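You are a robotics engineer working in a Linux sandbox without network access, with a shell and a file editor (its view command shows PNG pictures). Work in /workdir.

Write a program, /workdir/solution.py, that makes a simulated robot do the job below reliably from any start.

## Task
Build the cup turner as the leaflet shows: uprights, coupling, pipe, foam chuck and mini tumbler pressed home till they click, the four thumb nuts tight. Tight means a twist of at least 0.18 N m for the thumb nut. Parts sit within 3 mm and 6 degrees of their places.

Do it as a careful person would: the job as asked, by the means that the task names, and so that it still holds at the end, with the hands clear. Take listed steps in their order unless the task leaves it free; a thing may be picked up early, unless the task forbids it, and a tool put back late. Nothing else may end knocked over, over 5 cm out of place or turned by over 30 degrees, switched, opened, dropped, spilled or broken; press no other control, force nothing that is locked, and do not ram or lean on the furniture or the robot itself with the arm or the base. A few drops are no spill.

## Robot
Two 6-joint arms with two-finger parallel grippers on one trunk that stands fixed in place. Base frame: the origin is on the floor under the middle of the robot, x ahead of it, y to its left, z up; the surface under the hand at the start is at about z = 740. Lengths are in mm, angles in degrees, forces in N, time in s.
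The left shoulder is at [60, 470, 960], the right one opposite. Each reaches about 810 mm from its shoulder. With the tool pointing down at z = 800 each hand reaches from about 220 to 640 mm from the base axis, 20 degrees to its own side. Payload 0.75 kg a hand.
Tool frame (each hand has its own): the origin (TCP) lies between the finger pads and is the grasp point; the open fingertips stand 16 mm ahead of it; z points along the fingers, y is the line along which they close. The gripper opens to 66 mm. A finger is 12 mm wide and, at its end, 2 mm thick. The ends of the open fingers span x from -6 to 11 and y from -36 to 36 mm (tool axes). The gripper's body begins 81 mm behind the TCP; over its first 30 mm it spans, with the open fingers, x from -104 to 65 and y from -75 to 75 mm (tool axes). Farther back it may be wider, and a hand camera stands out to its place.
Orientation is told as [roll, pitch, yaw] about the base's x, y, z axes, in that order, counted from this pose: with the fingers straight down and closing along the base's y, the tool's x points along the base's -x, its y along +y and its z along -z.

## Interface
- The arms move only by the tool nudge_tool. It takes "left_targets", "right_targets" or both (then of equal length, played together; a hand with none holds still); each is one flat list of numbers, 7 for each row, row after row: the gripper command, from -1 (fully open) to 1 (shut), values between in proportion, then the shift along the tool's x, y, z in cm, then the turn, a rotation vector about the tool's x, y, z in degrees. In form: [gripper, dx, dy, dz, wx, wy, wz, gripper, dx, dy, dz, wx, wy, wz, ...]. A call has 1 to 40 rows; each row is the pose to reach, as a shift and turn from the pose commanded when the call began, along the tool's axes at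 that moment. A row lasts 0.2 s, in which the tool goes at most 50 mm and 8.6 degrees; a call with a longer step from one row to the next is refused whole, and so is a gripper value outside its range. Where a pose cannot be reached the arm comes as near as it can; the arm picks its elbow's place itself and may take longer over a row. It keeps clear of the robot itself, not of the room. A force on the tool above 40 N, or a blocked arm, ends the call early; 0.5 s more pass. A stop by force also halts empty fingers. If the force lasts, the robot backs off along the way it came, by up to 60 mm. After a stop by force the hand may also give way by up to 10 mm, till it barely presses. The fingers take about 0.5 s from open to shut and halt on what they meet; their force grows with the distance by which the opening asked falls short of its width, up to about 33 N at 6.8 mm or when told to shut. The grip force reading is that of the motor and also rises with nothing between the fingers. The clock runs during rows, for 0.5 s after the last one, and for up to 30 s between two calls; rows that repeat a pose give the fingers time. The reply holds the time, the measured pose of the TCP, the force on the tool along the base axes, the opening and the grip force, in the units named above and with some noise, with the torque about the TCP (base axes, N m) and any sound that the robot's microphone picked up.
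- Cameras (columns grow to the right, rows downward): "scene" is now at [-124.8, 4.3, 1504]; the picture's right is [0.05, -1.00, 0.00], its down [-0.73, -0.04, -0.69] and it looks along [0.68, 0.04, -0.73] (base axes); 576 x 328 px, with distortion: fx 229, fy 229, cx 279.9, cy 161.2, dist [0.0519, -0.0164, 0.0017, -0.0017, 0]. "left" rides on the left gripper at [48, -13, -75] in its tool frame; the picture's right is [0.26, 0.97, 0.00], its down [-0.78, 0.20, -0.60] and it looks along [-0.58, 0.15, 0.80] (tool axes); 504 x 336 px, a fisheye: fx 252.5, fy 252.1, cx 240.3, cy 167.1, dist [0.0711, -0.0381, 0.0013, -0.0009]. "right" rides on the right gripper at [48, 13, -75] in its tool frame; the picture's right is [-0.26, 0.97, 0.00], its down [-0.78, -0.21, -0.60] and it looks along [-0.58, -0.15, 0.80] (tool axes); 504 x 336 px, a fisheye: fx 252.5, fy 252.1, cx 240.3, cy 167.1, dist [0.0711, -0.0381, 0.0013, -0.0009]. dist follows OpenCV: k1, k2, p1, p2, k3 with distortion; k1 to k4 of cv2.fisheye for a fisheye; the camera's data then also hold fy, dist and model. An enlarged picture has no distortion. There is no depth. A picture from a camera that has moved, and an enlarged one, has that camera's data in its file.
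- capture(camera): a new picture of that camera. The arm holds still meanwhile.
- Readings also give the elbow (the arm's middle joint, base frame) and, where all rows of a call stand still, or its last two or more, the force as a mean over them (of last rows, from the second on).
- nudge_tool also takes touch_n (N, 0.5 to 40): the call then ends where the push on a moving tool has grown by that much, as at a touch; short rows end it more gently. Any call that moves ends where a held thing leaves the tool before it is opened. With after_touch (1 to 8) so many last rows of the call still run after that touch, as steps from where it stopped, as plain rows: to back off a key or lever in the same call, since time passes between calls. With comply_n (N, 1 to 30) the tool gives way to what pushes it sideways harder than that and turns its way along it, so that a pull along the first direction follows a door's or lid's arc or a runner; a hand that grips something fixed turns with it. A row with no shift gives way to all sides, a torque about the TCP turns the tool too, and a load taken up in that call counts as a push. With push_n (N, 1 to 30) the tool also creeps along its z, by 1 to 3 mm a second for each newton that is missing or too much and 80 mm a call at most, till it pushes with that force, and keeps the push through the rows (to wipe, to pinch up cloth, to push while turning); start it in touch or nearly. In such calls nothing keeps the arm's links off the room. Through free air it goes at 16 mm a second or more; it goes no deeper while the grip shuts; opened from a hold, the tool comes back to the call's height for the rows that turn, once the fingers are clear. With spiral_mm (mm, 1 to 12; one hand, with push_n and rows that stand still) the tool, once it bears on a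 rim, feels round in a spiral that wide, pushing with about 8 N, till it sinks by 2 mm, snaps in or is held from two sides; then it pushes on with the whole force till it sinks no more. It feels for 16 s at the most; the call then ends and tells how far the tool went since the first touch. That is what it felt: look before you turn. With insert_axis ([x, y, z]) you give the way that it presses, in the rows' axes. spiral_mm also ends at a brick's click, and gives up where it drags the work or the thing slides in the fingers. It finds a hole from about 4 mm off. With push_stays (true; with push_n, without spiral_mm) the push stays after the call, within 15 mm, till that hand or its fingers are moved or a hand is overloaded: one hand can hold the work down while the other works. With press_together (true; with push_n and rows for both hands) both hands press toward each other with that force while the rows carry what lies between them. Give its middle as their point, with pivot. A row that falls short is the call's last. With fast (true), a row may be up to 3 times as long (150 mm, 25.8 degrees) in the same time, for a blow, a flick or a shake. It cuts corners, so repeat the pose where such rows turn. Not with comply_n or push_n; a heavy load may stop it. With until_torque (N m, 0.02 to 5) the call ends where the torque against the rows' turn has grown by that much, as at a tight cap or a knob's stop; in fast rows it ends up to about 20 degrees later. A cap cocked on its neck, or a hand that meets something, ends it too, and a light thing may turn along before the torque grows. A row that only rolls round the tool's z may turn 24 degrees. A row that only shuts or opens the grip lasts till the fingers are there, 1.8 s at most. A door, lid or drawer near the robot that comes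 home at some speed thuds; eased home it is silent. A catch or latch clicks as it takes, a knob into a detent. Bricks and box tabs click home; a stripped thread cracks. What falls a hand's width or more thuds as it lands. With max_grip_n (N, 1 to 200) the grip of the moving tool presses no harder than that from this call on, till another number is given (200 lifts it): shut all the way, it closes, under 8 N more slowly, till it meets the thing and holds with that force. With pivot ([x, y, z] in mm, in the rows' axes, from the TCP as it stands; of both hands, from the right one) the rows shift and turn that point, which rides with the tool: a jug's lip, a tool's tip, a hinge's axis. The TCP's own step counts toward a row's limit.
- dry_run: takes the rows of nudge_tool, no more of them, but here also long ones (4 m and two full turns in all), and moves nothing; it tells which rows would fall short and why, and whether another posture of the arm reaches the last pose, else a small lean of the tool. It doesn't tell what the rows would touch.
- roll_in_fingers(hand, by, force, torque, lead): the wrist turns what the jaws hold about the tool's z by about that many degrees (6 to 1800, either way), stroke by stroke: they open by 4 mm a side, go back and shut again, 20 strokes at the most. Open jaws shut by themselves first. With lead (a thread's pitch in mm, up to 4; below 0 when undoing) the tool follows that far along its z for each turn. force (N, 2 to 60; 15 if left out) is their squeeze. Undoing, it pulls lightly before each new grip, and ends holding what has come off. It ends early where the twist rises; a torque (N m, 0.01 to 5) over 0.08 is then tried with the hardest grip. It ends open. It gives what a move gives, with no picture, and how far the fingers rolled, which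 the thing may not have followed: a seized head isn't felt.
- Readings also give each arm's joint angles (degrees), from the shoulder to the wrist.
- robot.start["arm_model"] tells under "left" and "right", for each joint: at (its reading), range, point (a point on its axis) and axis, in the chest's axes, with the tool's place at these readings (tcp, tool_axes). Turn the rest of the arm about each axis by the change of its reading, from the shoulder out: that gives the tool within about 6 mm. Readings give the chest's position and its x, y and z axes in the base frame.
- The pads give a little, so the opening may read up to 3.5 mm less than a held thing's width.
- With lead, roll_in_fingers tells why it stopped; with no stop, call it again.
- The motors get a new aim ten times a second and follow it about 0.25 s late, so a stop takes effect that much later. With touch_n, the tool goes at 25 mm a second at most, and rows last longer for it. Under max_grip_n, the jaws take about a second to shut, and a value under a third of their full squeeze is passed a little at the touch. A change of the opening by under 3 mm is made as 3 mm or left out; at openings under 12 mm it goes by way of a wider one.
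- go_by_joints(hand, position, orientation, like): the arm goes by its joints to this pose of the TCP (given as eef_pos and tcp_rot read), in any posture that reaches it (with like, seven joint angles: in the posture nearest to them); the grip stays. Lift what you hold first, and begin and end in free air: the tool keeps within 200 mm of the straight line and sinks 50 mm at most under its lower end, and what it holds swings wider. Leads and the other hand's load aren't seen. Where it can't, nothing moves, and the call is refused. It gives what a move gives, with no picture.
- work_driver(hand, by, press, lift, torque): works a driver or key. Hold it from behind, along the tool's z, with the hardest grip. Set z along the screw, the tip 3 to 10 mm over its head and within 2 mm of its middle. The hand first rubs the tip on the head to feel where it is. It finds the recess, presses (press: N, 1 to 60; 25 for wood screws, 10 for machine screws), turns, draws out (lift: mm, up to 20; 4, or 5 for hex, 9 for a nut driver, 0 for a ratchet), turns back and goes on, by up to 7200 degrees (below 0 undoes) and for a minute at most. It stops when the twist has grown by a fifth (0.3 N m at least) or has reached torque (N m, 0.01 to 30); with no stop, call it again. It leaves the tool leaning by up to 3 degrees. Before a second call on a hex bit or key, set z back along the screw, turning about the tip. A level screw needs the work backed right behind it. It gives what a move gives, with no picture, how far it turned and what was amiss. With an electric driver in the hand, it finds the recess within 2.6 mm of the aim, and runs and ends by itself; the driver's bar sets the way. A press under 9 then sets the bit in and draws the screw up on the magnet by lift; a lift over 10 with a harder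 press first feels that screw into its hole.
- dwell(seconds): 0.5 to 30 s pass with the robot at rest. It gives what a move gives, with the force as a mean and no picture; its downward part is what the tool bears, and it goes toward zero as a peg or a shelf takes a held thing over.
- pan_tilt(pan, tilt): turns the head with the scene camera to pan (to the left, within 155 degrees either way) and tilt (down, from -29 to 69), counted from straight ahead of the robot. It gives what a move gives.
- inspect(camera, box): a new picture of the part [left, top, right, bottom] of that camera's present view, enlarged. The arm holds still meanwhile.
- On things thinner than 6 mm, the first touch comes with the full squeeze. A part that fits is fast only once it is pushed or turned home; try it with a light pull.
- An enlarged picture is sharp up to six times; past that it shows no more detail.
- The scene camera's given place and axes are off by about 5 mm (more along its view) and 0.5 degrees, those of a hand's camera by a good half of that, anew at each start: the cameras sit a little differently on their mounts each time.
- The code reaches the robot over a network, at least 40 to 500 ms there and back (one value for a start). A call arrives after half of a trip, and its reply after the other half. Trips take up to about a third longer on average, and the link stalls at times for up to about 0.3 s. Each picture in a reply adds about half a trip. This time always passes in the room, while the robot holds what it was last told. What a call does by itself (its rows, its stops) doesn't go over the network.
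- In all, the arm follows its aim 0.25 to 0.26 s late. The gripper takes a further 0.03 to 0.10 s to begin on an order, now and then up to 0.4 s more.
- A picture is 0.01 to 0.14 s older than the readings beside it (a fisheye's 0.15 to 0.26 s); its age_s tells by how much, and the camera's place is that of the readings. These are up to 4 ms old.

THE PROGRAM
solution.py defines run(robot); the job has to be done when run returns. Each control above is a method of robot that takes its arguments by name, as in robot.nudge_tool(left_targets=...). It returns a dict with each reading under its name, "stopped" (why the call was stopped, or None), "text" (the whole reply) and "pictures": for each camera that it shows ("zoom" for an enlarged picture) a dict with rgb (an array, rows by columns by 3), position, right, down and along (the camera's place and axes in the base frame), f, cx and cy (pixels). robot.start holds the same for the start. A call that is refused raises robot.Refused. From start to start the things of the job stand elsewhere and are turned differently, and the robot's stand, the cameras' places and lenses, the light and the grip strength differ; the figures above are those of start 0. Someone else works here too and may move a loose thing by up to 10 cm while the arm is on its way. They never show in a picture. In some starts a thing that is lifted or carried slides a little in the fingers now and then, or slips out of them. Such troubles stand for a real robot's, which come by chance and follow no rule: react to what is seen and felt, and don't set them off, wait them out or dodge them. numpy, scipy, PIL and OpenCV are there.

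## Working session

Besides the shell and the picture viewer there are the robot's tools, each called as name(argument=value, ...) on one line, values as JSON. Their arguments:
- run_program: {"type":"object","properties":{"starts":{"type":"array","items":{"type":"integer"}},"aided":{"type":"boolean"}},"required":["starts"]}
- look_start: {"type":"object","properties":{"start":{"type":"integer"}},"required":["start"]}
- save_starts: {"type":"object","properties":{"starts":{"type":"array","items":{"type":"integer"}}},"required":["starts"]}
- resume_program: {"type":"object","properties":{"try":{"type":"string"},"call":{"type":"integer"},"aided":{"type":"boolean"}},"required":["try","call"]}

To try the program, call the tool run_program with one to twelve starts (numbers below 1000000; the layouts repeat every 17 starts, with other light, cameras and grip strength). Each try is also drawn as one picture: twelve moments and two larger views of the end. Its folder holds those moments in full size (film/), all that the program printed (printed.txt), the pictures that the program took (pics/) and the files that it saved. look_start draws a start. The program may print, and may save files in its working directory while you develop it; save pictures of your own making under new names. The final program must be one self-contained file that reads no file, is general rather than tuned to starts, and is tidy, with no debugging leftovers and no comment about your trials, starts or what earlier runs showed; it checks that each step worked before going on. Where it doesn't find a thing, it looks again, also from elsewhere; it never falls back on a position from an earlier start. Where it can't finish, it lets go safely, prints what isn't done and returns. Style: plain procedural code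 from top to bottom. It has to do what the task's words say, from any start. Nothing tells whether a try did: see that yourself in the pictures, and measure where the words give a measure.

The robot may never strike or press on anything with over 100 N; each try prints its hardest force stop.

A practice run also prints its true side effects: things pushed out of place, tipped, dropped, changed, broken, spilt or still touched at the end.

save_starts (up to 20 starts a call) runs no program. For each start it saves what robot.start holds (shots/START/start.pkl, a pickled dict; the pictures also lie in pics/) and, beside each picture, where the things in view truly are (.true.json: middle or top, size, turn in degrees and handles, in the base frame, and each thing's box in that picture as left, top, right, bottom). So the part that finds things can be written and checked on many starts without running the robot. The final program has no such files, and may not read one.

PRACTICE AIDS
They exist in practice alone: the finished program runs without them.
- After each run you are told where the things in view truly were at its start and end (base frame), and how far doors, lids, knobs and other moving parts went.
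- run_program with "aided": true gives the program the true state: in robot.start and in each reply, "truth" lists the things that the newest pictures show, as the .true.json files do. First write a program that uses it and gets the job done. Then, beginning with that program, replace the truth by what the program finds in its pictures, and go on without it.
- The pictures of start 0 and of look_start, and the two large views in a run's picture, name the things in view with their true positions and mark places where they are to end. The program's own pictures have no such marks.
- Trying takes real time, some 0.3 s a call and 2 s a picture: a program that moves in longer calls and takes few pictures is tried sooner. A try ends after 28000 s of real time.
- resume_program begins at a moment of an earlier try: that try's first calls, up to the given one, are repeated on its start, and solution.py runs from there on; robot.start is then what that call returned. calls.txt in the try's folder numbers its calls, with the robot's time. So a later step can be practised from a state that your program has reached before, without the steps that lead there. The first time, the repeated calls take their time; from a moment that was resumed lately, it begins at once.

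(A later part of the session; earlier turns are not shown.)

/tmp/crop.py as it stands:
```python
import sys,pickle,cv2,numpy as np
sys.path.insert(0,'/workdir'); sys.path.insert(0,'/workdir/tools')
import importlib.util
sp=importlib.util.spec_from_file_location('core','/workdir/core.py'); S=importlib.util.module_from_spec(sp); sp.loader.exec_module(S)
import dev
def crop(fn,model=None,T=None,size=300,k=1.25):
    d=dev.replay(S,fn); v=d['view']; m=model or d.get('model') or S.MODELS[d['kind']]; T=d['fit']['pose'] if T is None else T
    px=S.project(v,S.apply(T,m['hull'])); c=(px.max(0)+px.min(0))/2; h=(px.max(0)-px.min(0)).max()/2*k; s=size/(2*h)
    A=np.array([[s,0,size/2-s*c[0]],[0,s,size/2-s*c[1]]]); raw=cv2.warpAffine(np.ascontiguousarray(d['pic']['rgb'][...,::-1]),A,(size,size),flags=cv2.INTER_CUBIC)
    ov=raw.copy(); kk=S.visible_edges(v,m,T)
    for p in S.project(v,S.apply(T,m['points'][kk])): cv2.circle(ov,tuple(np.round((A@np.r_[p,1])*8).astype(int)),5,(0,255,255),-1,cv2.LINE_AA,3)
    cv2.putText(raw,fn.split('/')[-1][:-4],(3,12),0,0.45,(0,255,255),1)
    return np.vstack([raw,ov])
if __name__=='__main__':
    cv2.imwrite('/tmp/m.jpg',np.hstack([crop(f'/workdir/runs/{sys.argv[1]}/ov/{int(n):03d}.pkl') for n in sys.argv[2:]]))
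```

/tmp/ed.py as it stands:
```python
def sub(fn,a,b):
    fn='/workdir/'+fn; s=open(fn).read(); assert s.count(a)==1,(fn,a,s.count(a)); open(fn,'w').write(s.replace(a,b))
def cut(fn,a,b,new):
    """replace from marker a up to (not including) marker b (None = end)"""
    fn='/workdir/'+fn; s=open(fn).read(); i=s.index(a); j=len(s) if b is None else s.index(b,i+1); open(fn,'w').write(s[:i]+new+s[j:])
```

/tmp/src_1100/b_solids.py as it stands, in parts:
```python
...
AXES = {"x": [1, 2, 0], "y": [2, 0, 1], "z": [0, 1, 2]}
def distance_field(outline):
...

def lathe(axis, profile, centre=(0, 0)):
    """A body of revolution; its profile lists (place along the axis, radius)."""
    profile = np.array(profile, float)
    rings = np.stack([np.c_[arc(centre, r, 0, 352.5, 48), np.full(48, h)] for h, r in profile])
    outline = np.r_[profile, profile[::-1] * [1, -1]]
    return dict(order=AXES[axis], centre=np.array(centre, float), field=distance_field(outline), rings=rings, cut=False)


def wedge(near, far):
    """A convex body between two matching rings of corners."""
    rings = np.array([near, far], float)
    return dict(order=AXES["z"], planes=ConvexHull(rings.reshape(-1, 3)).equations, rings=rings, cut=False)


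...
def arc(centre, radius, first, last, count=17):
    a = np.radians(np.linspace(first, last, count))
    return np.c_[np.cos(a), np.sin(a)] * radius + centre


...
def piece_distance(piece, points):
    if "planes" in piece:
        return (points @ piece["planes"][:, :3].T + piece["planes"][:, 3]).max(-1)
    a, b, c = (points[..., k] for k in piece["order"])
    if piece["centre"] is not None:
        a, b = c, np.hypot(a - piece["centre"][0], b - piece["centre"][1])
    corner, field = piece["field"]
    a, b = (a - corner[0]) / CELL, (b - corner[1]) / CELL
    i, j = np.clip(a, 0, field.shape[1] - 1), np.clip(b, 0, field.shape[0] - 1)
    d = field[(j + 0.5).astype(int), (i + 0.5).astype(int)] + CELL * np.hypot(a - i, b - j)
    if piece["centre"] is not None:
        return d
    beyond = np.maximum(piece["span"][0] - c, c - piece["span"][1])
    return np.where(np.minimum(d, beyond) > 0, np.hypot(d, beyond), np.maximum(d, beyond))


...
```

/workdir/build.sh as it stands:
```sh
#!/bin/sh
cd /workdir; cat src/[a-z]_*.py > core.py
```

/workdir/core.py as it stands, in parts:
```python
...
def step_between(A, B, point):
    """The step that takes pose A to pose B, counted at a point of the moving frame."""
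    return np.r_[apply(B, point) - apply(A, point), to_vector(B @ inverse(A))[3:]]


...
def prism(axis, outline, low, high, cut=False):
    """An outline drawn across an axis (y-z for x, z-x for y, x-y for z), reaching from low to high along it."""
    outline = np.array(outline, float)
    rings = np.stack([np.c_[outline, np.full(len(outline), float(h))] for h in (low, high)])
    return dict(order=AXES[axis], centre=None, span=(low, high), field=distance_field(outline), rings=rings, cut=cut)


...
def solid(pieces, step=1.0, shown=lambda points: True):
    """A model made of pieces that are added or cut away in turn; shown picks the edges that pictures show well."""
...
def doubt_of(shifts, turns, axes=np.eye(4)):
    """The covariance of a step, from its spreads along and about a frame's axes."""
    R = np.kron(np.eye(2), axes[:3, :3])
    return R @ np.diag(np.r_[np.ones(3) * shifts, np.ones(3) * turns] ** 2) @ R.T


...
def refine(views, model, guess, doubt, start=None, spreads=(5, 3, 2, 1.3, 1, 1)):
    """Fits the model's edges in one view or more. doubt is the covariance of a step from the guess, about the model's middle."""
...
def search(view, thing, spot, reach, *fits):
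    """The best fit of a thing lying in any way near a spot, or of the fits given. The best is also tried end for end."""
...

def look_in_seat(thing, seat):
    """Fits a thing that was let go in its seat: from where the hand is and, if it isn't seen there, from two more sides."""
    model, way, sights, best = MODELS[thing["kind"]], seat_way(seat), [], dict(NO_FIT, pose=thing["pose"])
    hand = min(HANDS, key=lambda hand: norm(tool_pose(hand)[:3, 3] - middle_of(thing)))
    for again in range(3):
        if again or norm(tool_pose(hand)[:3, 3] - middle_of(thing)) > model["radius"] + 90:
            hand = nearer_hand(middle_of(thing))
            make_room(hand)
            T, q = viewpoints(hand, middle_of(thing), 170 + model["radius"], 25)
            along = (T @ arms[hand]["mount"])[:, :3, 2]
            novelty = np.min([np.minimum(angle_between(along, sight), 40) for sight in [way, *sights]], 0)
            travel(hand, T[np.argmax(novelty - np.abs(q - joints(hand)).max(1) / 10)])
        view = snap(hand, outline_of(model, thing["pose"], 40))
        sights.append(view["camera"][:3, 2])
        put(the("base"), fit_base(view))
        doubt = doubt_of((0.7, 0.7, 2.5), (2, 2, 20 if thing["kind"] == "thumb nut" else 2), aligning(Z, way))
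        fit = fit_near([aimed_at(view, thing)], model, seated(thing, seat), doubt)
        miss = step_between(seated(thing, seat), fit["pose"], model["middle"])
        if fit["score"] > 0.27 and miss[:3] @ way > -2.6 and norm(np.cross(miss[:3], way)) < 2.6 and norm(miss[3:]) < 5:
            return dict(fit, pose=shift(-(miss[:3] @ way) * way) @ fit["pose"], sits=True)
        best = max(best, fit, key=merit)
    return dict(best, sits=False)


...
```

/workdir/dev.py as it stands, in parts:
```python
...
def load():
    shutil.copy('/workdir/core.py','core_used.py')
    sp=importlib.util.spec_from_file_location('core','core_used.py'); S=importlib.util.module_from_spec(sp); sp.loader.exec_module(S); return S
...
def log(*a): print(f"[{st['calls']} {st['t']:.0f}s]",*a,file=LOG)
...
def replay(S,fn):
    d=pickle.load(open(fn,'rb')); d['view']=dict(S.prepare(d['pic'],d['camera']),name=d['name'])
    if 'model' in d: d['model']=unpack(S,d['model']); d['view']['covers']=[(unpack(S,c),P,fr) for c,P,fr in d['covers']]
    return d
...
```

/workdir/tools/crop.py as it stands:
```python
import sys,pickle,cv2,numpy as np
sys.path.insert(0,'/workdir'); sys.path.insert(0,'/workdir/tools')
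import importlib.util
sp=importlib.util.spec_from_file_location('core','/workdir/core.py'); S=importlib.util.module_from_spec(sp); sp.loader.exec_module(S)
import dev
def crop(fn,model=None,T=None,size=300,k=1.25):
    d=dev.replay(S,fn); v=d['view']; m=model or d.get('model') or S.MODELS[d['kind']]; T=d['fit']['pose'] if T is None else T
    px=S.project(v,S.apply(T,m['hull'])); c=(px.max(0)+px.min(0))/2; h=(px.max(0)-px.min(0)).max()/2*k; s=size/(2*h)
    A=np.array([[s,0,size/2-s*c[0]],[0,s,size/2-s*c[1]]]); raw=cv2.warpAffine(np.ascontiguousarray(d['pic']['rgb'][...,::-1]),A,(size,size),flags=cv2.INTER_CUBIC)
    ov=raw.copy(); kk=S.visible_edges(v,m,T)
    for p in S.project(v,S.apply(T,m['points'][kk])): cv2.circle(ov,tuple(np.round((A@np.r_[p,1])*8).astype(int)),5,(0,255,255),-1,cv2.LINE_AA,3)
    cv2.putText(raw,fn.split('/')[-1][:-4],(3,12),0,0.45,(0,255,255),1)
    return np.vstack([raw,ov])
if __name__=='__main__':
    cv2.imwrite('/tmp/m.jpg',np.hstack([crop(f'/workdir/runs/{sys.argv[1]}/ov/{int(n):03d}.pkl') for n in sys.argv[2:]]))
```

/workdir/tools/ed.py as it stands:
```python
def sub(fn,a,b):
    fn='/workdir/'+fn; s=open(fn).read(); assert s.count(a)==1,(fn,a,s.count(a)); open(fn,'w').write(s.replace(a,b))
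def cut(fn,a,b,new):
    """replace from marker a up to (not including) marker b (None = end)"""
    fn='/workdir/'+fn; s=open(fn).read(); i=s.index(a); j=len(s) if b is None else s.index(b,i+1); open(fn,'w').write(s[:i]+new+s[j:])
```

View /tmp/m.jpg

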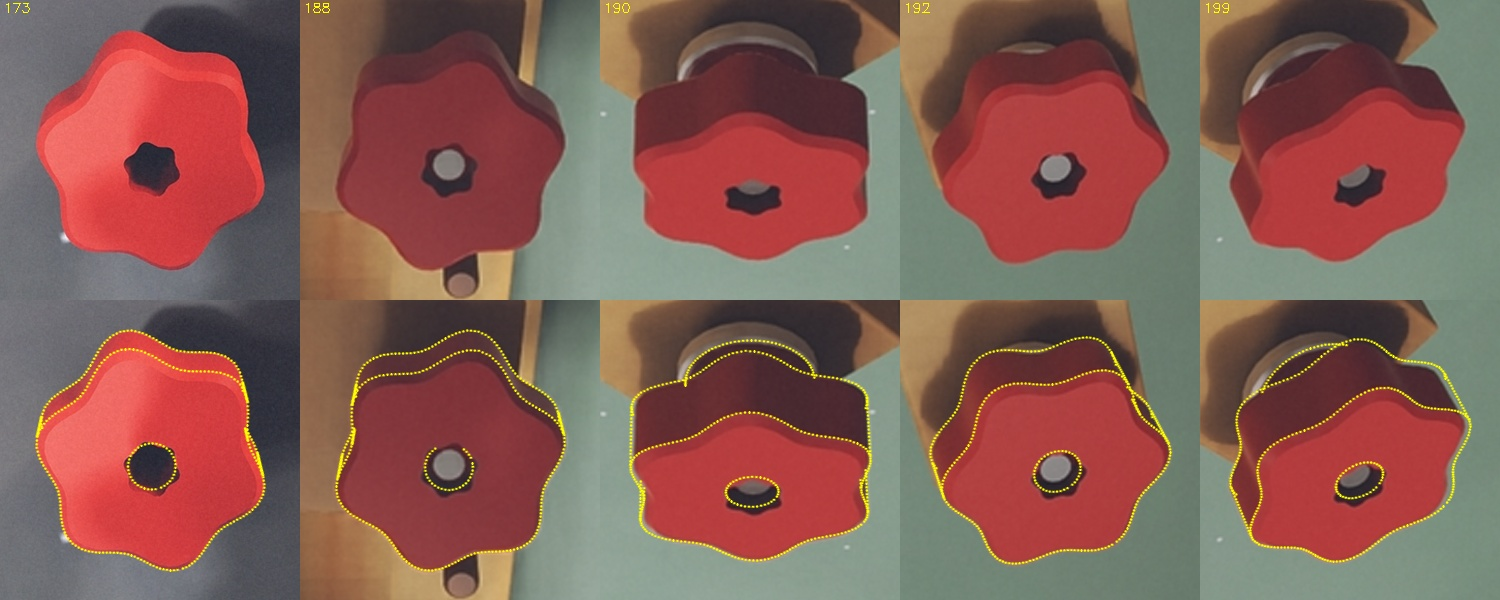

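```bash
cd /workdir; grep -h "search thumb nut \(left\|right\)" runs/035_start24/log.txt | cut -c1-150 | head -20;echo; grep -h "search thumb nut \(left\|right\)" runs/035_start19/log.txt | cut -c1-150 | head -30
```

```text
[385 804s]   #208 search thumb nut right sc 0.83 su 2 ov 0.84 [ 397.5 -242.1  753.3] up [0.01, -0.0, 1.0] 1.8s
[513 1105s]   #254 search thumb nut right sc 0.81 su 11 ov 0.71 [ 434.9 -327.5  754.7] up [-0.4, -0.06, 0.92] 2.1s
[959 2090s]   #412 search thumb nut right sc 0.08 su 0 ov 0.00 [ 398.9 -364.5  761.5] up [-0.03, 1.0, 0.04] 1.9s
[970 2110s]   #418 search thumb nut right sc 0.07 su 0 ov 0.01 [ 404.3 -479.8  762.2] up [0.0, 1.0, 0.03] 1.6s
[981 2128s]   #423 search thumb nut right sc 0.77 su 2 ov 0.67 [ 412.  -498.2  752.7] up [-0.0, -0.0, 1.0] 1.7s
[1018 2235s]   #431 search thumb nut right sc 0.80 su 3 ov 0.72 [ 418.9 -600.9  744.5] up [0.07, 0.17, 0.98] 1.6s

[280 534s]   #174 search thumb nut right sc 0.75 su 2 ov 0.54 [ 325.2 -171.7  758.2] up [0.0, 0.0, 1.0] 2.0s
[396 794s]   #212 search thumb nut right sc 0.81 su 1 ov 0.48 [ 361.5 -338.3  753.9] up [-0.0, 0.0, 1.0] 2.1s
[660 1351s]   #296 search thumb nut right sc 0.79 su 1 ov 0.68 [ 323.4 -278.4  758.7] up [-0.01, -0.0, 1.0] 1.9s
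[748 1564s]   #318 search thumb nut right sc 0.18 su 0 ov 0.39 [ 331.8 -239.3  761. ] up [-0.05, 0.02, 1.0] 2.2s
[759 1588s]   #323 search thumb nut right sc 0.17 su 0 ov 0.38 [ 331.1 -238.9  761.2] up [-0.05, 0.02, 1.0] 1.8s
[771 1605s]   #327 search thumb nut right sc 0.55 su 0 ov 0.66 [ 331.2 -237.8  759.1] up [-0.03, 0.04, 1.0] 2.3s
[774 1616s]   #329 search thumb nut right sc 0.31 su 2 ov 0.60 [ 332.2 -237.8  759. ] up [0.19, 0.06, 0.98] 2.0s
[776 1622s]   #331 search thumb nut right sc 0.17 su -12 ov 0.51 [ 331.8 -237.9  759.2] up [0.19, 0.07, 0.98] 2.1s
[788 1639s]   #335 search thumb nut right sc 0.52 su 0 ov 0.70 [ 331.5 -237.8  759.1] up [-0.01, 0.02, 1.0] 2.5s
[791 1649s]   #337 search thumb nut right sc 0.31 su 2 ov 0.60 [ 332.6 -237.9  758.5] up [0.19, 0.02, 0.98] 2.0s
[793 1655s]   #339 search thumb nut right sc 0.23 su 2 ov 0.53 [ 333.6 -238.2  757.1] up [-0.07, 0.22, 0.97] 2.1s
[805 1672s]   #343 search thumb nut right sc 0.52 su 0 ov 0.68 [ 331.5 -237.9  758.9] up [-0.02, 0.03, 1.0] 2.4s
[809 1682s]   #344 search thumb nut left sc 0.26 su 1 ov 0.04 [318.6  48.3 770. ] up [0.03, 0.83, 0.55] 1.6s
[810 1682s]   #345 search thumb nut left sc 0.23 su 2 ov -0.01 [300.2 157.5 771.1] up [-0.17, 0.71, 0.69] 1.4s
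[811 1682s]   #346 search thumb nut left sc 0.28 su 0 ov 0.03 [327.2 157.8 768.4] up [0.01, 0.83, 0.56] 1.1s
[815 1695s]   #347 search thumb nut right sc 0.36 su 2 ov 0.64 [ 331.1 -241.   760.6] up [-0.26, 0.84, 0.48] 2.1s
[819 1705s]   #348 search thumb nut left sc 0.00 su 0 ov 0.01 [601.6 254.8 754.2] up [0.0, 1.0, 0.0] 0.6s
[820 1705s]   #349 search thumb nut left sc 0.00 su 0 ov 0.01 [679.7 352.5 751.7] up [0.0, 0.81, 0.59] 0.7s
[821 1705s]   #350 search thumb nut left sc 0.26 su 1 ov 0.04 [243.6 357.2 754. ] up [0.01, 0.8, 0.59] 1.2s
[822 1705s]   #351 search thumb nut left sc 0.18 su 0 ov 0.00 [528.7 441.5 776.7] up [-0.02, 1.0, -0.03] 2.0s
[823 1705s]   #352 search thumb nut left sc 0.14 su 0 ov -0.01 [333.4 269.6 757.9] up [-0.01, 0.83, 0.56] 1.3s
[824 1705s]   #353 search thumb nut left sc 0.13 su 0 ov -0.00 [224.3 446.6 751.8] up [-0.01, 0.8, 0.6] 1.3s
[828 1722s]   #354 search thumb nut right sc 0.02 su 0 ov 0.01 [ 355.2 -243.6  760.2] up [0.04, 0.81, 0.59] 0.4s
[829 1722s]   #355 search thumb nut right sc 0.00 su 0 ov 0.03 [ 556.6 -326.3  778.2] up [0.0, 0.81, 0.59] 1.1s
[830 1722s]   #356 search thumb nut right sc 0.00 su 0 ov 0.03 [ 590.8 -284.6  763.2] up [0.0, 1.0, 0.0] 0.9s
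[833 1733s]   #358 search thumb nut right sc 0.29 su 3 ov 0.57 [ 331.4 -237.8  757.1] up [0.02, 0.06, 1.0] 1.7s
```

```bash
cd /workdir; python3 /tmp/crop.py 035_start24 208 254 431; cp /tmp/m.jpg /tmp/a.jpg; python3 /tmp/crop.py 035_start19 318 329; python3 -c "
import cv2,numpy as np
cv2.imwrite('/tmp/m.jpg',np.hstack([cv2.imread('/tmp/a.jpg'),cv2.imread('/tmp/m.jpg')]))"
```

```text
(no output)
```

View /tmp/m.jpg

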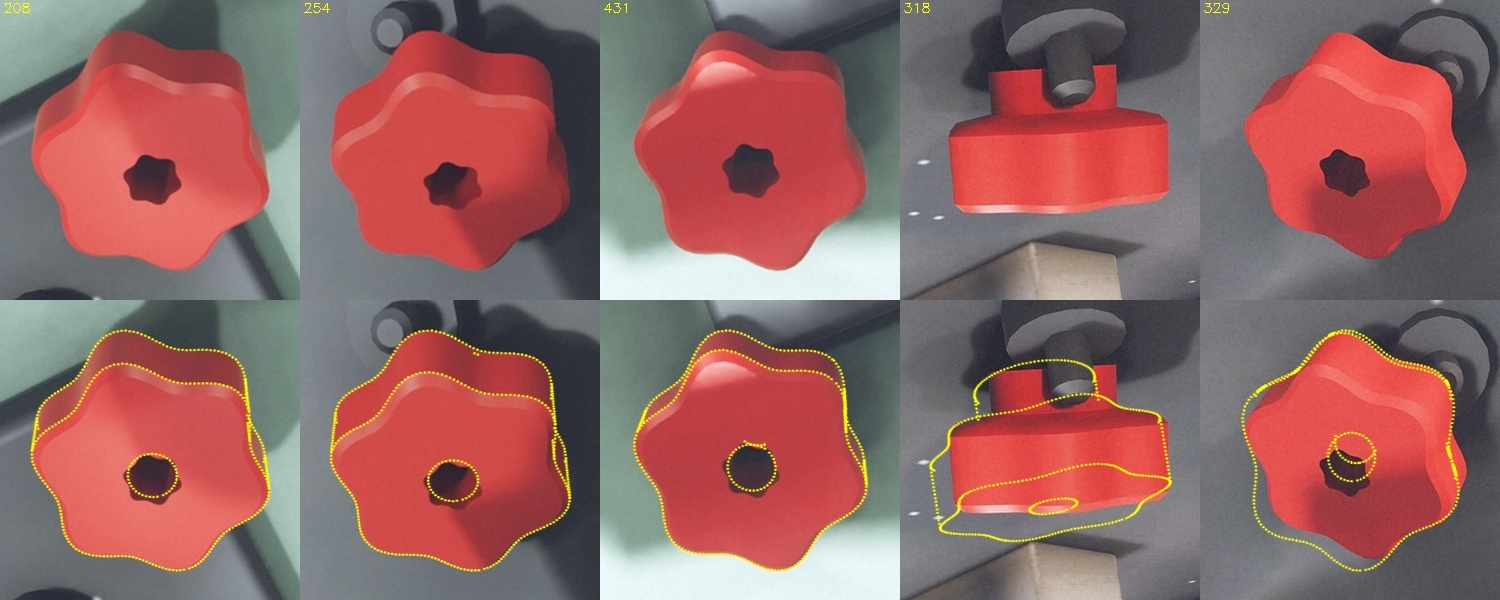

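```bash
cd /workdir; grep -h -A12 '"thumb nut"' shots/0/*/000_scene.true.json shots/0/*.true.json 2>/dev/null | head -20; ls shots/0 shots/0/* | head; cat > /tmp/e1.py <<'E'
from ed import *
cut('src/b_solids.py','def lathe(','def wedge','''def lathe(axis, profile, centre=(0, 0), ripple=0.0):
    """A body of revolution; its profile lists (place along the axis, radius). A ripple gives it six lobes."""
    profile, count = np.array(profile, float), 96 if ripple else 48
    ring = arc((0, 0), 1, 0, 360 - 360 / count, count) * (1 + ripple * np.cos(12 * np.pi * np.arange(count) / count))[:, None]
    rings = np.stack([np.c_[centre + r * ring, np.full(count, h)] for h, r in profile])
    outline = np.r_[profile, profile[::-1] * [1, -1]]
    return dict(order=AXES[axis], centre=np.array(centre, float), ripple=ripple, field=distance_field(outline), rings=rings, cut=False)


''')
sub('src/b_solids.py','''        a, b = c, np.hypot(a - piece["centre"][0], b - piece["centre"][1])
''','''        lobes = 1 + piece["ripple"] * np.cos(6 * np.arctan2(b, a)) if piece["ripple"] else 1
        a, b = c, np.hypot(a - piece["centre"][0], b - piece["centre"][1]) / lobes
''')
E
PYTHONPATH=/tmp python3 /tmp/e1.py; ./build.sh; grep -h "thumb nut \(left\|right\) sc" runs/035_start{19,24,38}/log.txt | grep -v search | wc -l; python3 - <<'E'
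import json,glob
f=glob.glob('/workdir/shots/0/**/*scene*true.json',recursive=True)[0]
d=json.load(open(f))
for t in (d if isinstance(d,list) else d.get('things',d)):
    print(t)
E
```

```text
{"time_s": 0.0, "things": [{"name": "turner base", "centre": [481.0, 73.0, 753.0], "size": [320.0, 130.0, 26.0], "yaw": -114.0, "tilt": 0, "foot_top_z": [740.0, 766.0], "box": [232, 156, 314, 206]}, {"name": "motor clamp", "centre": [390.0, 530.0, 764.0], "size": [32.0, 100.0, 36.0], "yaw": -31.0, "tilt": 7, "foot_top_z": [740.0, 788.0], "box": [140, 180, 167, 201]}, {"name": "thick washer", "centre": [308.0, 497.0, 760.0], "size": [17.0, 16.0, 3.0], "yaw": 91.0, "tilt": 0, "foot_top_z": [759.0, 762.0]}, {"name": "thick washer", "centre": [309.0, 443.0, 760.0], "size": [17.0, 16.0, 3.0], "yaw": 91.0, "tilt": 0, "foot_top_z": [759.0, 762.0]}, {"name": "pipe clamp", "centre": [401.0, 426.0, 760.0], "size": [20.0, 100.0, 22.0], "yaw": -89.0, "tilt": 0, "foot_top_z": [749.0, 771.0], "box": [173, 177, 188, 202]}, {"name": "thick washer", "centre": [310.0, 389.0, 760.0], "size": [17.0, 16.0, 3.0], "yaw": 91.0, "tilt": 0, "foot_top_z": [759.0, 762.0]}, {"name": "thick washer", "centre": [311.0, 335.0, 760.0], "size": [17.0, 16.0, 3.0], "yaw": 91.0, "tilt": 0, "foot_top_z": [759.0, 762.0]}, {"name": "gear motor", "centre": [523.0, 351.0, 777.0], "size": [50.0, 50.0, 42.0], "yaw": -180.0, "tilt": 90, "foot_top_z": [752.0, 802.0], "box": [201, 158, 213, 170]}, {"name": "drip pan", "centre": [406.0, -212.0, 758.0], "size": [110.0, 56.0, 18.0], "yaw": -95.0, "tilt": 0, "foot_top_z": [749.0, 767.0], "box": [330, 187, 360, 204]}, {"name": "cord peg", "centre": [396.0, -317.0, 786.0], "size": [8.0, 8.0, 70.0], "yaw": 85.0, "tilt": 0, "foot_top_z": [751.0, 821.0], "box": [372, 188, 379, 198]}, {"name":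 "cord peg", "centre": [393.0, -353.0, 786.0], "size": [8.0, 8.0, 70.0], "yaw": 85.0, "tilt": 0, "foot_top_z": [751.0, 821.0], "box": [382, 190, 389, 200]}, {"name": "motor upright", "centre": [520.0, 500.0, 823.0], "size": [32.0, 100.0, 149.0], "yaw": -89.0, "tilt": 0, "foot_top_z": [749.0, 898.0], "box": [159, 145, 179, 174]}, {"name": "thumb nut", "centre": [340.0, -174.0, 762.0], "size": [27.0, 31.0, 16.0], "yaw": 85.0, "tilt": 0, "foot_top_z": [754.0, 770.0], "box": [333, 205, 341, 213]}, {"name": "thumb nut", "centre": [306.0, -130.0, 749.0], "size": [27.0, 31.0, 16.0], "yaw": 86.0, "tilt": 11, "foot_top_z": [738.0, 761.0], "box": [321, 214, 328, 223]}, {"name": "pipe upright", "centre": [521.0, 428.0, 816.0], "size": [20.0, 100.0, 135.0], "yaw": -89.0, "tilt": 0, "foot_top_z": [749.0, 884.0], "box": [178, 141, 196, 175]}, {"name": "thumb nut", "centre": [330.0, -282.0, 762.0], "size": [27.0, 31.0, 16.0], "yaw": 85.0, "tilt": 0, "foot_top_z": [754.0, 770.0], "box": [363, 208, 372, 217]}]}
shots/0/start.pkl

shots/0:
pics
start.pkl

shots/0/pics:
000_left.json
000_left.png
000_left.true.json
231
{'name': 'turner base', 'centre': [481.0, 73.0, 753.0], 'size': [320.0, 130.0, 26.0], 'yaw': -114.0, 'tilt': 0, 'foot_top_z': [740.0, 766.0], 'box': [232, 156, 314, 206]}
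{'name': 'motor clamp', 'centre': [390.0, 530.0, 764.0], 'size': [32.0, 100.0, 36.0], 'yaw': -31.0, 'tilt': 7, 'foot_top_z': [740.0, 788.0], 'box': [140, 180, 167, 201]}
{'name': 'thick washer', 'centre': [308.0, 497.0, 760.0], 'size': [17.0, 16.0, 3.0], 'yaw': 91.0, 'tilt': 0, 'foot_top_z': [759.0, 762.0]}
{'name': 'thick washer', 'centre': [309.0, 443.0, 760.0], 'size': [17.0, 16.0, 3.0], 'yaw': 91.0, 'tilt': 0, 'foot_top_z': [759.0, 762.0]}
{'name': 'pipe clamp', 'centre': [401.0, 426.0, 760.0], 'size': [20.0, 100.0, 22.0], 'yaw': -89.0, 'tilt': 0, 'foot_top_z': [749.0, 771.0], 'box': [173, 177, 188, 202]}
{'name': 'thick washer', 'centre': [310.0, 389.0, 760.0], 'size': [17.0, 16.0, 3.0], 'yaw': 91.0, 'tilt': 0, 'foot_top_z': [759.0, 762.0]}
{'name': 'thick washer', 'centre': [311.0, 335.0, 760.0], 'size': [17.0, 16.0, 3.0], 'yaw': 91.0, 'tilt': 0, 'foot_top_z': [759.0, 762.0]}
{'name': 'gear motor', 'centre': [523.0, 351.0, 777.0], 'size': [50.0, 50.0, 42.0], 'yaw': -180.0, 'tilt': 90, 'foot_top_z': [752.0, 802.0], 'box': [201, 158, 213, 170]}
{'name': 'drip pan', 'centre': [406.0, -212.0, 758.0], 'size': [110.0, 56.0, 18.0], 'yaw': -95.0, 'tilt': 0, 'foot_top_z': [749.0, 767.0], 'box': [330, 187, 360, 204]}
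{'name': 'cord peg', 'centre': [396.0, -317.0, 786.0], 'size': [8.0, 8.0, 70.0], 'yaw': 85.0, 'tilt': 0, 'foot_top_z': [751.0, 821.0], 'box': [372, 188, 379, 198]}
{'name': 'cord peg', 'centre': [393.0, -353.0, 786.0], 'size': [8.0, 8.0, 70.0], 'yaw': 85.0, 'tilt': 0, 'foot_top_z': [751.0, 821.0], 'box': [382, 190, 389, 200]}
{'name': 'motor upright', 'centre': [520.0, 500.0, 823.0], 'size': [32.0, 100.0, 149.0], 'yaw': -89.0, 'tilt': 0, 'foot_top_z': [749.0, 898.0], 'box': [159, 145, 179, 174]}
{'name': 'thumb nut', 'centre': [340.0, -174.0, 762.0], 'size': [27.0, 31.0, 16.0], 'yaw': 85.0, 'tilt': 0, 'foot_top_z': [754.0, 770.0], 'box': [333, 205, 341, 213]}
{'name': 'thumb nut', 'centre': [306.0, -130.0, 749.0], 'size': [27.0, 31.0, 16.0], 'yaw': 86.0, 'tilt': 11, 'foot_top_z': [738.0, 761.0], 'box': [321, 214, 328, 223]}
{'name': 'pipe upright', 'centre': [521.0, 428.0, 816.0], 'size': [20.0, 100.0, 135.0], 'yaw': -89.0, 'tilt': 0, 'foot_top_z': [749.0, 884.0], 'box': [178, 141, 196, 175]}
{'name': 'thumb nut', 'centre': [330.0, -282.0, 762.0], 'size': [27.0, 31.0, 16.0], 'yaw': 85.0, 'tilt': 0, 'foot_top_z': [754.0, 770.0], 'box': [363, 208, 372, 217]}
```

```bash
cd /workdir; cat > /tmp/n1.py <<'E'
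import sys,re; sys.path.insert(0,'/tmp')
from crop import *
from scipy.optimize import minimize
np.set_printoptions(precision=3,suppress=True)
def nut(R,a,rb,zb,z1,z2,c,h):
    hole=S.arc((0,0),1,0,352.5,48)*(h*(1+a*np.cos(np.radians(45*np.arange(48)))))[:,None]
    return S.solid([S.lathe('z',[(0,rb),(zb,rb),(z1,R),(z2,R),(16,R-c)],ripple=a),S.prism('z',hole,0,16,True)],0.5)
D=[]
for run in ('035_start19','035_start24','035_start38'):
    L=open(f'/workdir/runs/{run}/log.txt').read().split('\n')
    for i,l in enumerate(L):
        if 'look_in_seat' in l:
            for j in (1,3,5):
                m=re.search(r'#(\d+) thumb nut \w+ sc (\S+)',L[i-j])
                if m and float(m[2])>0.5: D.append((run,int(m[1])))
print(len(D)); D=D[::max(1,len(D)//22)][:24]
V=[dev.replay(S,f'/workdir/runs/{r}/ov/{n:03d}.pkl') for r,n in D]
side=dev.replay(S,'/workdir/runs/035_start19/ov/318.pkl')
def ev(p,out=False):
    m=nut(*p); sc=[];dz=[]
    for d in V:
        f=S.refine([d['view']],m,d['T'],S.doubt_of(4,(3,3,20)),d.get('cur',d['fit']['pose']),(4,3,2,1.3,1,1))
        e=S.step_between(d['T'],f['pose'],m['middle']); sc.append(f['score']); dz.append(e[2])
        if out: d['cur']=f['pose']
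    if out: print(np.array(p),'score',np.mean(sc).round(3),'dz',np.mean(dz).round(2),np.std(dz).round(2),flush=True)
    return np.mean(sc)-0.02*abs(np.mean(dz)+0.7)
p=np.array([13.9,0.08,8.2,6,8,15,1,3.2]); st=np.array([.15,.006,.3,.4,.3,.2,.2,.15])
ev(p,True); best=ev(p,True)
for rnd in range(3):
    for k in range(8):
        for s in (1,-1):
            imp=False
            while True:
                q=p.copy(); q[k]+=s*st[k]; v=ev(q)
                if v>best+0.001: best,p,imp=v,q,True
                else: break
            if imp: break
    best=ev(p,True)
    if rnd: st=st*0.6
E
time python3 /tmp/n1.py
```

```text
64
[13.9   0.08  8.2   6.    8.   15.    1.    3.2 ] score 0.614 dz 0.36 0.68
[13.9   0.08  8.2   6.    8.   15.    1.    3.2 ] score 0.614 dz 0.35 0.69
[14.05  0.08  7.9   6.4   6.8  14.8   1.    3.35] score 0.678 dz -1.13 0.71
[14.05   0.086  7.6    6.4    6.8   14.8    1.     3.35 ] score 0.694 dz -1.35 0.64
[13.96   0.086  7.6    6.4    6.62  14.8    1.     3.35 ] score 0.696 dz -0.75 0.61
real	0m58.868s
user	0m58.649s
sys	0m0.316s
```

```bash
cd /workdir; grep -v "settle\|roll " runs/035_start19/log.txt | sed -n '/SEAT 10/,/SEAT 17/p' | cut -c1-190 | grep -v "base+\|push n" | head -120
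```

```text
[393 783s] === SEAT 10 thumb nut
[393 783s] station [315.2  42.3 740.2] base [315.2  42.3 740.2] -91
[393 783s] PLAN thumb nut right w 27 firm here tcp [ 362.3 -340.   770.2] z [-0.03, 0.04, -1.0] x [-0.93, -0.36, 0.02] 2.5s
[396 794s]   #211 thumb nut right sc 0.81 su 4 [-0.4  1.3 -1.4 -2.  -2.1 -0.3] 0.6s
[396 794s]   #212 search thumb nut right sc 0.81 su 1 ov 0.48 [ 361.5 -338.3  753.9] up [-0.0, 0.0, 1.0] 2.1s
[400 804s]   shut tcp [ 361.8 -338.1  768.4] F [-1.9 -1.3 -0.3] M [0.05, -0.15, 0.01] w 25.9 g 33.0
[401 806s] PLAN thumb nut right w 27 firm stop tcp [261.3 -32.6 784.5] z [-0.0, -0.0, -1.0] x [-0.87, -0.5, 0.0] 2.8s
[403 812s]   #213 thumb nut right sc 0.57 su 2 [ 0.2 -0.1  1.5 -0.1 -0.3 -0. ] 0.2s
[403 812s]   #214 thumb nut right sc 0.57 su 1 [ 0.2 -0.1  1.5 -0.1 -0.3 -0. ] 0.4s
[408 822s] PLAN thumb nut left w 27 firm here tcp [261.1 -32.3 785.8] z [-0.0, 0.0, -1.0] x [-0.87, -0.5, -0.0] 0.5s
[411 830s]   #215 thumb nut left sc 0.52 su 5 [-1.4 -0.8 -2.5  0.8 -0.1  0.1] 0.3s
[420 846s]   shut tcp [260.6 -33.2 782.4] F [ 1.4 -4.2 -0.2] M [-0.02, 0.0, 0.01] w 25.9 g 33.2
[421 848s] PLAN thumb nut left w 27 firm seat tcp [277.2 167.9 907.2] z [-0.0, -0.0, -1.0] x [-0.87, -0.49, 0.0] 0.7s
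[423 852s]   #217 thumb nut left sc 0.62 su 5 [ 0.3  0.7 -1.4 -0.9 -0.2 -0.1] 0.3s
[427 858s]   #219 thumb nut left sc 0.62 su 0 [ 0.   0.  -0.1 -0.  -0.1 -0. ] 0.3s
[432 867s]   work_in left 3.2 tcp [277.9 169.7 907.6] F [-1.4  2.  -0.6] M [-0.09, -0.1, 0.0] w 25.9 g 32.9
[448 936s]   >> nudge_tool stopped in row 10 (left hand): the torque grew by the amount asked; the commanded pose is now the measured one ['stopped in row 10 (left hand): the torque grew by 
[454 944s]   #221 thumb nut left sc 0.75 su 11 [ 0.9 -1.4 -4.9  0.4 -0.5 17.5] 0.3s
[456 949s]   #223 thumb nut left sc 0.59 su 4 [-0.9 -0.8 -1.3  0.4 -0.7 17.1] 0.5s
[458 955s]   #225 thumb nut left sc 0.49 su 4 [-0.7  0.6 -2.  -0.4 -2.3 16.8] 0.5s
[458 955s]   look_in_seat False 0.75 [ 0.2  1.5 -5.3  0.   0.6 17.1]
[458 955s] PRINT Setback: the thumb nut is not home.
[461 966s] PLAN thumb nut left w 27 firm here tcp [279.4 167.9 899.2] z [0.01, 0.01, -1.0] x [-0.28, 0.96, 0.0] 0.8s
[463 970s]   #226 thumb nut left sc 0.73 su 0 [ 0.2  0.4  0.3 -0.5  0.2 -0.2] 0.4s
[466 976s]   shut tcp [279.  167.7 899.5] F [-1.5  1.8 -0.1] M [-0.14, 0.17, -0.01] w 25.9 g 33.3
[466 976s] PLAN thumb nut left w 27 firm seat tcp [279.  169.3 908.3] z [0.0, 0.01, -1.0] x [0.02, 1.0, 0.01] 0.8s
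[467 976s]   #228 thumb nut left sc 0.65 su 3 [-0.3 -0.5  1.  -0.   0.1  0.1] 0.4s
[468 980s]   work_in left -3.3 tcp [279.1 167.7 899.6] F [-1.   2.3  0.3] M [-0.15, 0.03, 0.0] w 25.9 g 33.0
[469 981s]   >> nudge_tool stopped in row 3 (left hand): the torque grew by the amount asked; the commanded pose is now the measured one ['stopped in row 3 (left hand): the torque grew by th
[473 987s]   #230 thumb nut left sc 0.75 su 7 [ 0.6 -1.3 -4.3  0.6 -0.2 -7.7] 0.5s
[475 991s]   #232 thumb nut left sc 0.57 su 2 [-0.5 -0.6 -1.   0.6 -1.  -7.3] 0.4s
[477 997s]   #234 thumb nut left sc 0.52 su 4 [-0.8  0.7 -2.3  0.1 -1.9 -8.1] 0.5s
[477 997s]   look_in_seat False 0.75 [ 0.1  1.3 -4.6 -0.1  0.4 -7.9]
[477 997s] PRINT Setback: the thumb nut is not home.
[480 1008s] PLAN thumb nut left w 27 firm here tcp [279.3 168.6 899.5] z [0.01, 0.01, -1.0] x [-0.93, 0.37, -0.0] 0.8s
[482 1012s]   #235 thumb nut left sc 0.76 su 0 [ 1.3  1.4  0.1 -0.3  0.1 -0. ] 0.4s
[489 1024s]   shut tcp [280.8 169.7 900.1] F [-0.7  0.3 -0. ] M [-0.09, -0.21, -0.01] w 25.9 g 33.3
[489 1024s] PLAN thumb nut left w 27 firm seat tcp [278.9 169.4 908.4] z [0.0, 0.0, -1.0] x [-0.86, 0.52, 0.0] 0.6s
[490 1024s]   #237 thumb nut left sc 0.54 su 1 [-0.2  0.2  0.7  0.2  0.3 -0.2] 0.3s
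[490 1024s]   #238 thumb nut left sc 0.53 su 0 [-0.2  0.3  0.9  0.2  0.5 -0.2] 0.4s
[491 1028s]   work_in left -3.6 tcp [280.9 169.7 900.1] F [-0.4 -0.3 -0.1] M [-0.06, -0.13, -0.05] w 25.9 g 33.3
[492 1029s]   >> nudge_tool stopped in row 3 (left hand): the torque grew by the amount asked; the commanded pose is now the measured one ['stopped in row 3 (left hand): the torque grew by t
[496 1034s]   #240 thumb nut left sc 0.70 su 8 [ 1.4 -0.5 -4.4  1.1 -0.2 -6.4] 0.3s
[498 1038s]   #242 thumb nut left sc 0.57 su 2 [ 0.7 -0.4 -1.2 -0.8 -0.4 -6.8] 0.5s
[500 1044s]   #244 thumb nut left sc 0.47 su 3 [-0.4  0.4 -2.1 -0.1 -2.1 -6.7] 0.3s
[500 1044s]   look_in_seat False 0.70 [-0.7  1.4 -5.2 -0.7  0.7 -6.2]
[500 1044s] PRINT Setback: the thumb nut is not home.
[503 1051s] PLAN thumb nut left w 27 firm here tcp [280.5 170.3 899.4] z [0.01, 0.02, -1.0] x [-0.88, 0.47, 0.0] 0.7s
[505 1055s]   #245 thumb nut left sc 0.75 su 0 [-0.1  0.3 -0.2 -0.7  0.  -0.2] 0.4s
[508 1061s]   shut tcp [280.2 170.7 899.1] F [-0.7  0.7 -0.3] M [-0.17, -0.15, 0.0] w 25.9 g 33.2
[508 1061s] PLAN thumb nut left w 27 firm seat tcp [279.3 171.2 908.3] z [0.0, -0.0, -1.0] x [-0.85, 0.53, -0.0] 0.8s
[509 1061s]   #247 thumb nut left sc 0.53 su 2 [ 0.   0.2  1.3  0.2  0.4 -0.1] 0.3s
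[509 1061s]   #248 thumb nut left sc 0.51 su 0 [-0.1  0.2  1.5  0.3  0.6 -0.1] 0.4s
[510 1065s]   work_in left -3.5 tcp [280.4 170.5 899.2] F [-0.9  1.  -0.9] M [-0.19, -0.22, 0.03] w 25.9 g 33.1
[511 1066s]   >> nudge_tool stopped in row 3 (left hand): the torque grew by the amount asked; the commanded pose is now the measured one ['stopped in row 3 (left hand): the torque grew by t
[515 1072s]   #250 thumb nut left sc 0.71 su 8 [ 1.4 -0.6 -4.2  0.8 -0.3 -4.7] 0.3s
[515 1072s]   look_in_seat True 0.71 [-1.   1.1  0.  -0.5  0.7 -4.7]
[515 1072s] SAVED 11 real 1333 cpu 153 {'real_nudge_tool': 971, 'n_nudge_tool': 395, 'real_pan_tilt': 2, 'n_pan_tilt': 1, 'real_capture': 1, 'n_capture': 1, 'real_inspect': 196, 'n_inspect':
[515 1072s] === SEAT 11 coupling
[515 1072s] station [312.   45.2 740.2] base [312.   45.2 740.2] -93
[515 1072s] PLAN coupling left w 15.0 firm here tcp [402.  321.7 782.6] z [0.0, -0.0, -1.0] x [0.07, -1.0, 0.0] 0.7s
[517 1079s]   #251 coupling left sc 0.53 su 3 [ 3.3  1.9  1.  -1.2 -0.1 -0.9] 0.2s
[523 1090s]   shut tcp [405.7 323.3 784.2] F [-0.2  0.7 -0.4] M [-0.04, -0.11, -0.01] w 13.9 g 33.2
[524 1092s] PLAN coupling left w 15.0 firm seat tcp [316.5 125.9 854.1] z [0.0, 0.01, -1.0] x [-0.06, -1.0, -0.01] 1.0s
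[529 1107s]   hold_down tcp [ 255.2 -102.   777.4] F [-0.8 -3.9 19.6] M [0.01, -0.11, 0.04] w 1.6 g 0.1
[530 1107s]   #253 coupling left sc 0.66 su 1 [-0.2 -0.1  0.1 -0.3  0.   0.7] 0.3s
[534 1114s]   #255 coupling left sc 0.63 su 0 [ 0.1 -0.   0.  -0.  -0.  -0.3] 0.3s
[543 1128s]   >> nudge_tool None ['heard: snap']
[544 1130s]   work_in left -1.3 tcp [314.8 128.7 854.8] F [ 1.9 -0.6 -0.8] M [-0.05, -0.12, -0.03] w 13.7 g 32.9
[547 1135s] SAVED 12 real 1418 cpu 159 {'real_nudge_tool': 1046, 'n_nudge_tool': 424, 'real_pan_tilt': 2, 'n_pan_tilt': 1, 'real_capture': 1, 'n_capture': 1, 'real_inspect': 200, 'n_inspect'
[547 1135s] === SEAT 12 pipe
[547 1135s] station [311.5  46.1 740.2] base [311.5  46.1 740.2] -94
[547 1135s] PLAN pipe right w 26.6 firm here tcp [ 556.9 -169.1  782.6] z [0.25, 0.26, -0.93] x [0.06, -0.97, -0.25] 0.8s
[550 1144s]   #256 pipe right sc 0.83 su 1 [-0.3 -0.4  1.1 -0.3 -0.  -0.1] 0.6s
[556 1155s]   shut tcp [ 556.9 -170.2  783. ] F [ 1.   0.8 -0. ] M [-0.02, 0.07, -0.03] w 24.9 g 32.5
[557 1158s] PLAN pipe right w 26.6 firm seat tcp [313.6 122.1 851. ] z [0.27, 0.24, -0.93] x [0.01, -0.97, -0.25] 1.0s
[562 1174s]   hold_down tcp [381.8 198.4 777.7] F [ 2.2 -0.2 23.4] M [-0.08, 0.27, -0.03] w 0.1 g 0.0
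[564 1174s]   #260 pipe right+scene sc 0.62 su 1 [-0.1  0.3 -0.7  0.6 -0.2 -0.1] 0.7s
[572 1186s]   #264 pipe right+scene sc 0.64 su 0 [-0.3  0.1  1.1 -0.9 -0.  -0.2] 0.8s
[578 1198s]   >> nudge_tool None ['heard: snap']
[579 1199s]   work_in left -4.6 tcp [312.3 126.1 851.1] F [1.9 6.9 5.2] M [0.07, 0.04, 0.01] w 24.9 g 33.2
[582 1204s] SAVED 13 real 1517 cpu 169 {'real_nudge_tool': 1125, 'n_nudge_tool': 454, 'real_pan_tilt': 2, 'n_pan_tilt': 1, 'real_capture': 1, 'n_capture': 1, 'real_inspect': 211, 'n_inspect'
[582 1204s] === SEAT 13 pipe clamp
[582 1204s] station [312.1  46.9 740.2] base [312.1  46.9 740.2] -93
[582 1204s] PLAN pipe clamp left w 20 firm here tcp [403.  408.2 779.2] z [-0.0, 0.0, -1.0] x [-1.0, -0.07, 0.0] 0.2s
[585 1212s]   #265 pipe clamp left sc 0.76 su 2 [ 0.5 -0.2  1.2 -0.1 -1.2  0.1] 0.5s
[592 1224s]   shut tcp [402.3 408.5 780. ] F [ 0.3  0.2 -0.2] M [0.01, 0.06, 0.01] w 18.8 g 33.0
[593 1226s] PLAN pipe clamp left w 20 firm seat tcp [314.5  54.8 872.1] z [0.0, -0.0, -1.0] x [-1.0, 0.06, -0.0] 0.2s
[596 1231s]   #270 pipe clamp left+scene sc 0.60 su 1 [ 0.1 -0.   0.7  0.5  1.3  0.1] 0.6s
[603 1242s]   #274 pipe clamp left+scene sc 0.53 su 2 [-0.5  0.4  0.6  0.5  0.3 -0.3] 0.7s
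[603 1242s]   #276 pipe clamp left+scene sc 0.53 su 2 [-0.5  0.4  0.6  0.5  0.3 -0.3] 0.6s
[613 1260s]   work_in left 1.6 tcp [309.4  52.5 871. ] F [ 2.2 -1.5  0.3] M [0.03, 0.02, 0.01] w 18.8 g 33.0
[616 1264s]   #278 pipe clamp left sc 0.72 su 1 [-0.3 -0.   1.8 -0.2 -1.1  0. ] 0.4s
[616 1264s]   look_in_seat True 0.72 [ 0.1 -0.1  0.   1.1 -0.1  0. ]
[616 1264s] SAVED 14 real 1587 cpu 178 {'real_nudge_tool': 1176, 'n_nudge_tool': 482, 'real_pan_tilt': 2, 'n_pan_tilt': 1, 'real_capture': 1, 'n_capture': 1, 'real_inspect': 221, 'n_inspect'
[616 1264s] === SEAT 14 washer
[616 1264s] station [307.4  44.2 740.2] base [307.4  44.2 740.2] -96
[616 1264s] PLAN washer left w 16.4 firm here tcp [313.  365.6 773.2] z [0.0, 0.0, -1.0] x [-0.9, 0.44, 0.0] 0.5s
[618 1270s]   #279 washer left sc 0.61 su 2 [0.1 0.2 1.4 0.7 0.2 0.2] 0.3s
[623 1280s]   shut tcp [312.8 365.8 774.3] F [-0.5  0.  -0.3] M [-0.02, -0.03, 0.0] w 15.8 g 32.7
[624 1282s] PLAN washer left w 16.4 firm seat tcp [350.5  48.  881.5] z [-0.0, 0.0, -1.0] x [-1.0, 0.1, 0.0] 0.5s
[626 1286s]   #281 washer left sc 0.66 su 1 [ 0.2 -0.1 -0.1  0.2  1.4 -0. ] 0.1s
[628 1289s]   #283 washer left sc 0.67 su 0 [-0.1 -0.   0.2 -0.   0.6 -0. ] 0.1s
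[632 1296s]   work_in left 2.1 tcp [349.6  48.3 880.7] F [-1.1  0.8 -0.7] M [0.06, 0.01, -0.02] w 15.8 g 32.8
[635 1300s]   #285 washer left sc 0.62 su 1 [-0.4  0.3  1.4  0.1  0.9  0. ] 0.2s
[635 1300s]   look_in_seat True 0.62 [-0.4 -0.2  0.  -0.8  0.5  0. ]
[635 1300s] SAVED 15 real 1624 cpu 183 {'real_nudge_tool': 1203, 'n_nudge_tool': 497, 'real_pan_tilt': 2, 'n_pan_tilt': 1, 'real_capture': 1, 'n_capture': 1, 'real_inspect': 227, 'n_inspect'
[635 1300s] === SEAT 15 washer
[635 1300s] station [307.1  44.4 740.2] base [307.1  44.4 740.2] -96
[635 1300s] PLAN washer left w 16.4 firm here tcp [316.3 311.6 773.2] z [0.0, 0.0, -1.0] x [-0.9, 0.44, -0.0] 0.7s
[637 1306s]   #286 washer left sc 0.64 su 1 [ 0.4  0.4  0.8 -0.2  0.3  0.1] 0.3s
[642 1315s]   shut tcp [316.7 311.9 773.8] F [-1.4  0.4 -0.4] M [-0.06, -0.11, -0.04] w 15.8 g 32.9
[643 1317s] PLAN washer left w 16.4 firm seat tcp [270.5  55.5 881.5] z [-0.0, 0.0, -1.0] x [-0.94, 0.35, 0.0] 0.8s
[645 1321s]   #288 washer left sc 0.59 su 0 [ 0.1 -0.1  0.1  0.6  0.4 -0. ] 0.2s
[645 1321s]   #289 washer left sc 0.60 su 0 [ 0.1 -0.1  0.2  0.7  0.5 -0. ] 0.3s
[649 1328s]   #291 washer left sc 0.59 su 1 [ 0.1  0.1 -0.2  0.6  0.4 -0. ] 0.1s
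[649 1328s]   #292 washer left sc 0.60 su 0 [ 0.1  0.1 -0.3  0.6  0.4 -0. ] 0.2s
[654 1337s]   work_in left 2.1 tcp [271.1  55.  880.1] F [-0.3  2.2 -0.8] M [-0.03, 0.01, 0.0] w 15.8 g 33.1
[657 1340s]   #294 washer left sc 0.56 su 1 [-0.1 -0.5  0.5  0.2  0.2  0.1] 0.1s
[657 1340s]   look_in_seat True 0.56 [ 0.4 -0.2 -0.  -0.2  0.3  0.1]
```

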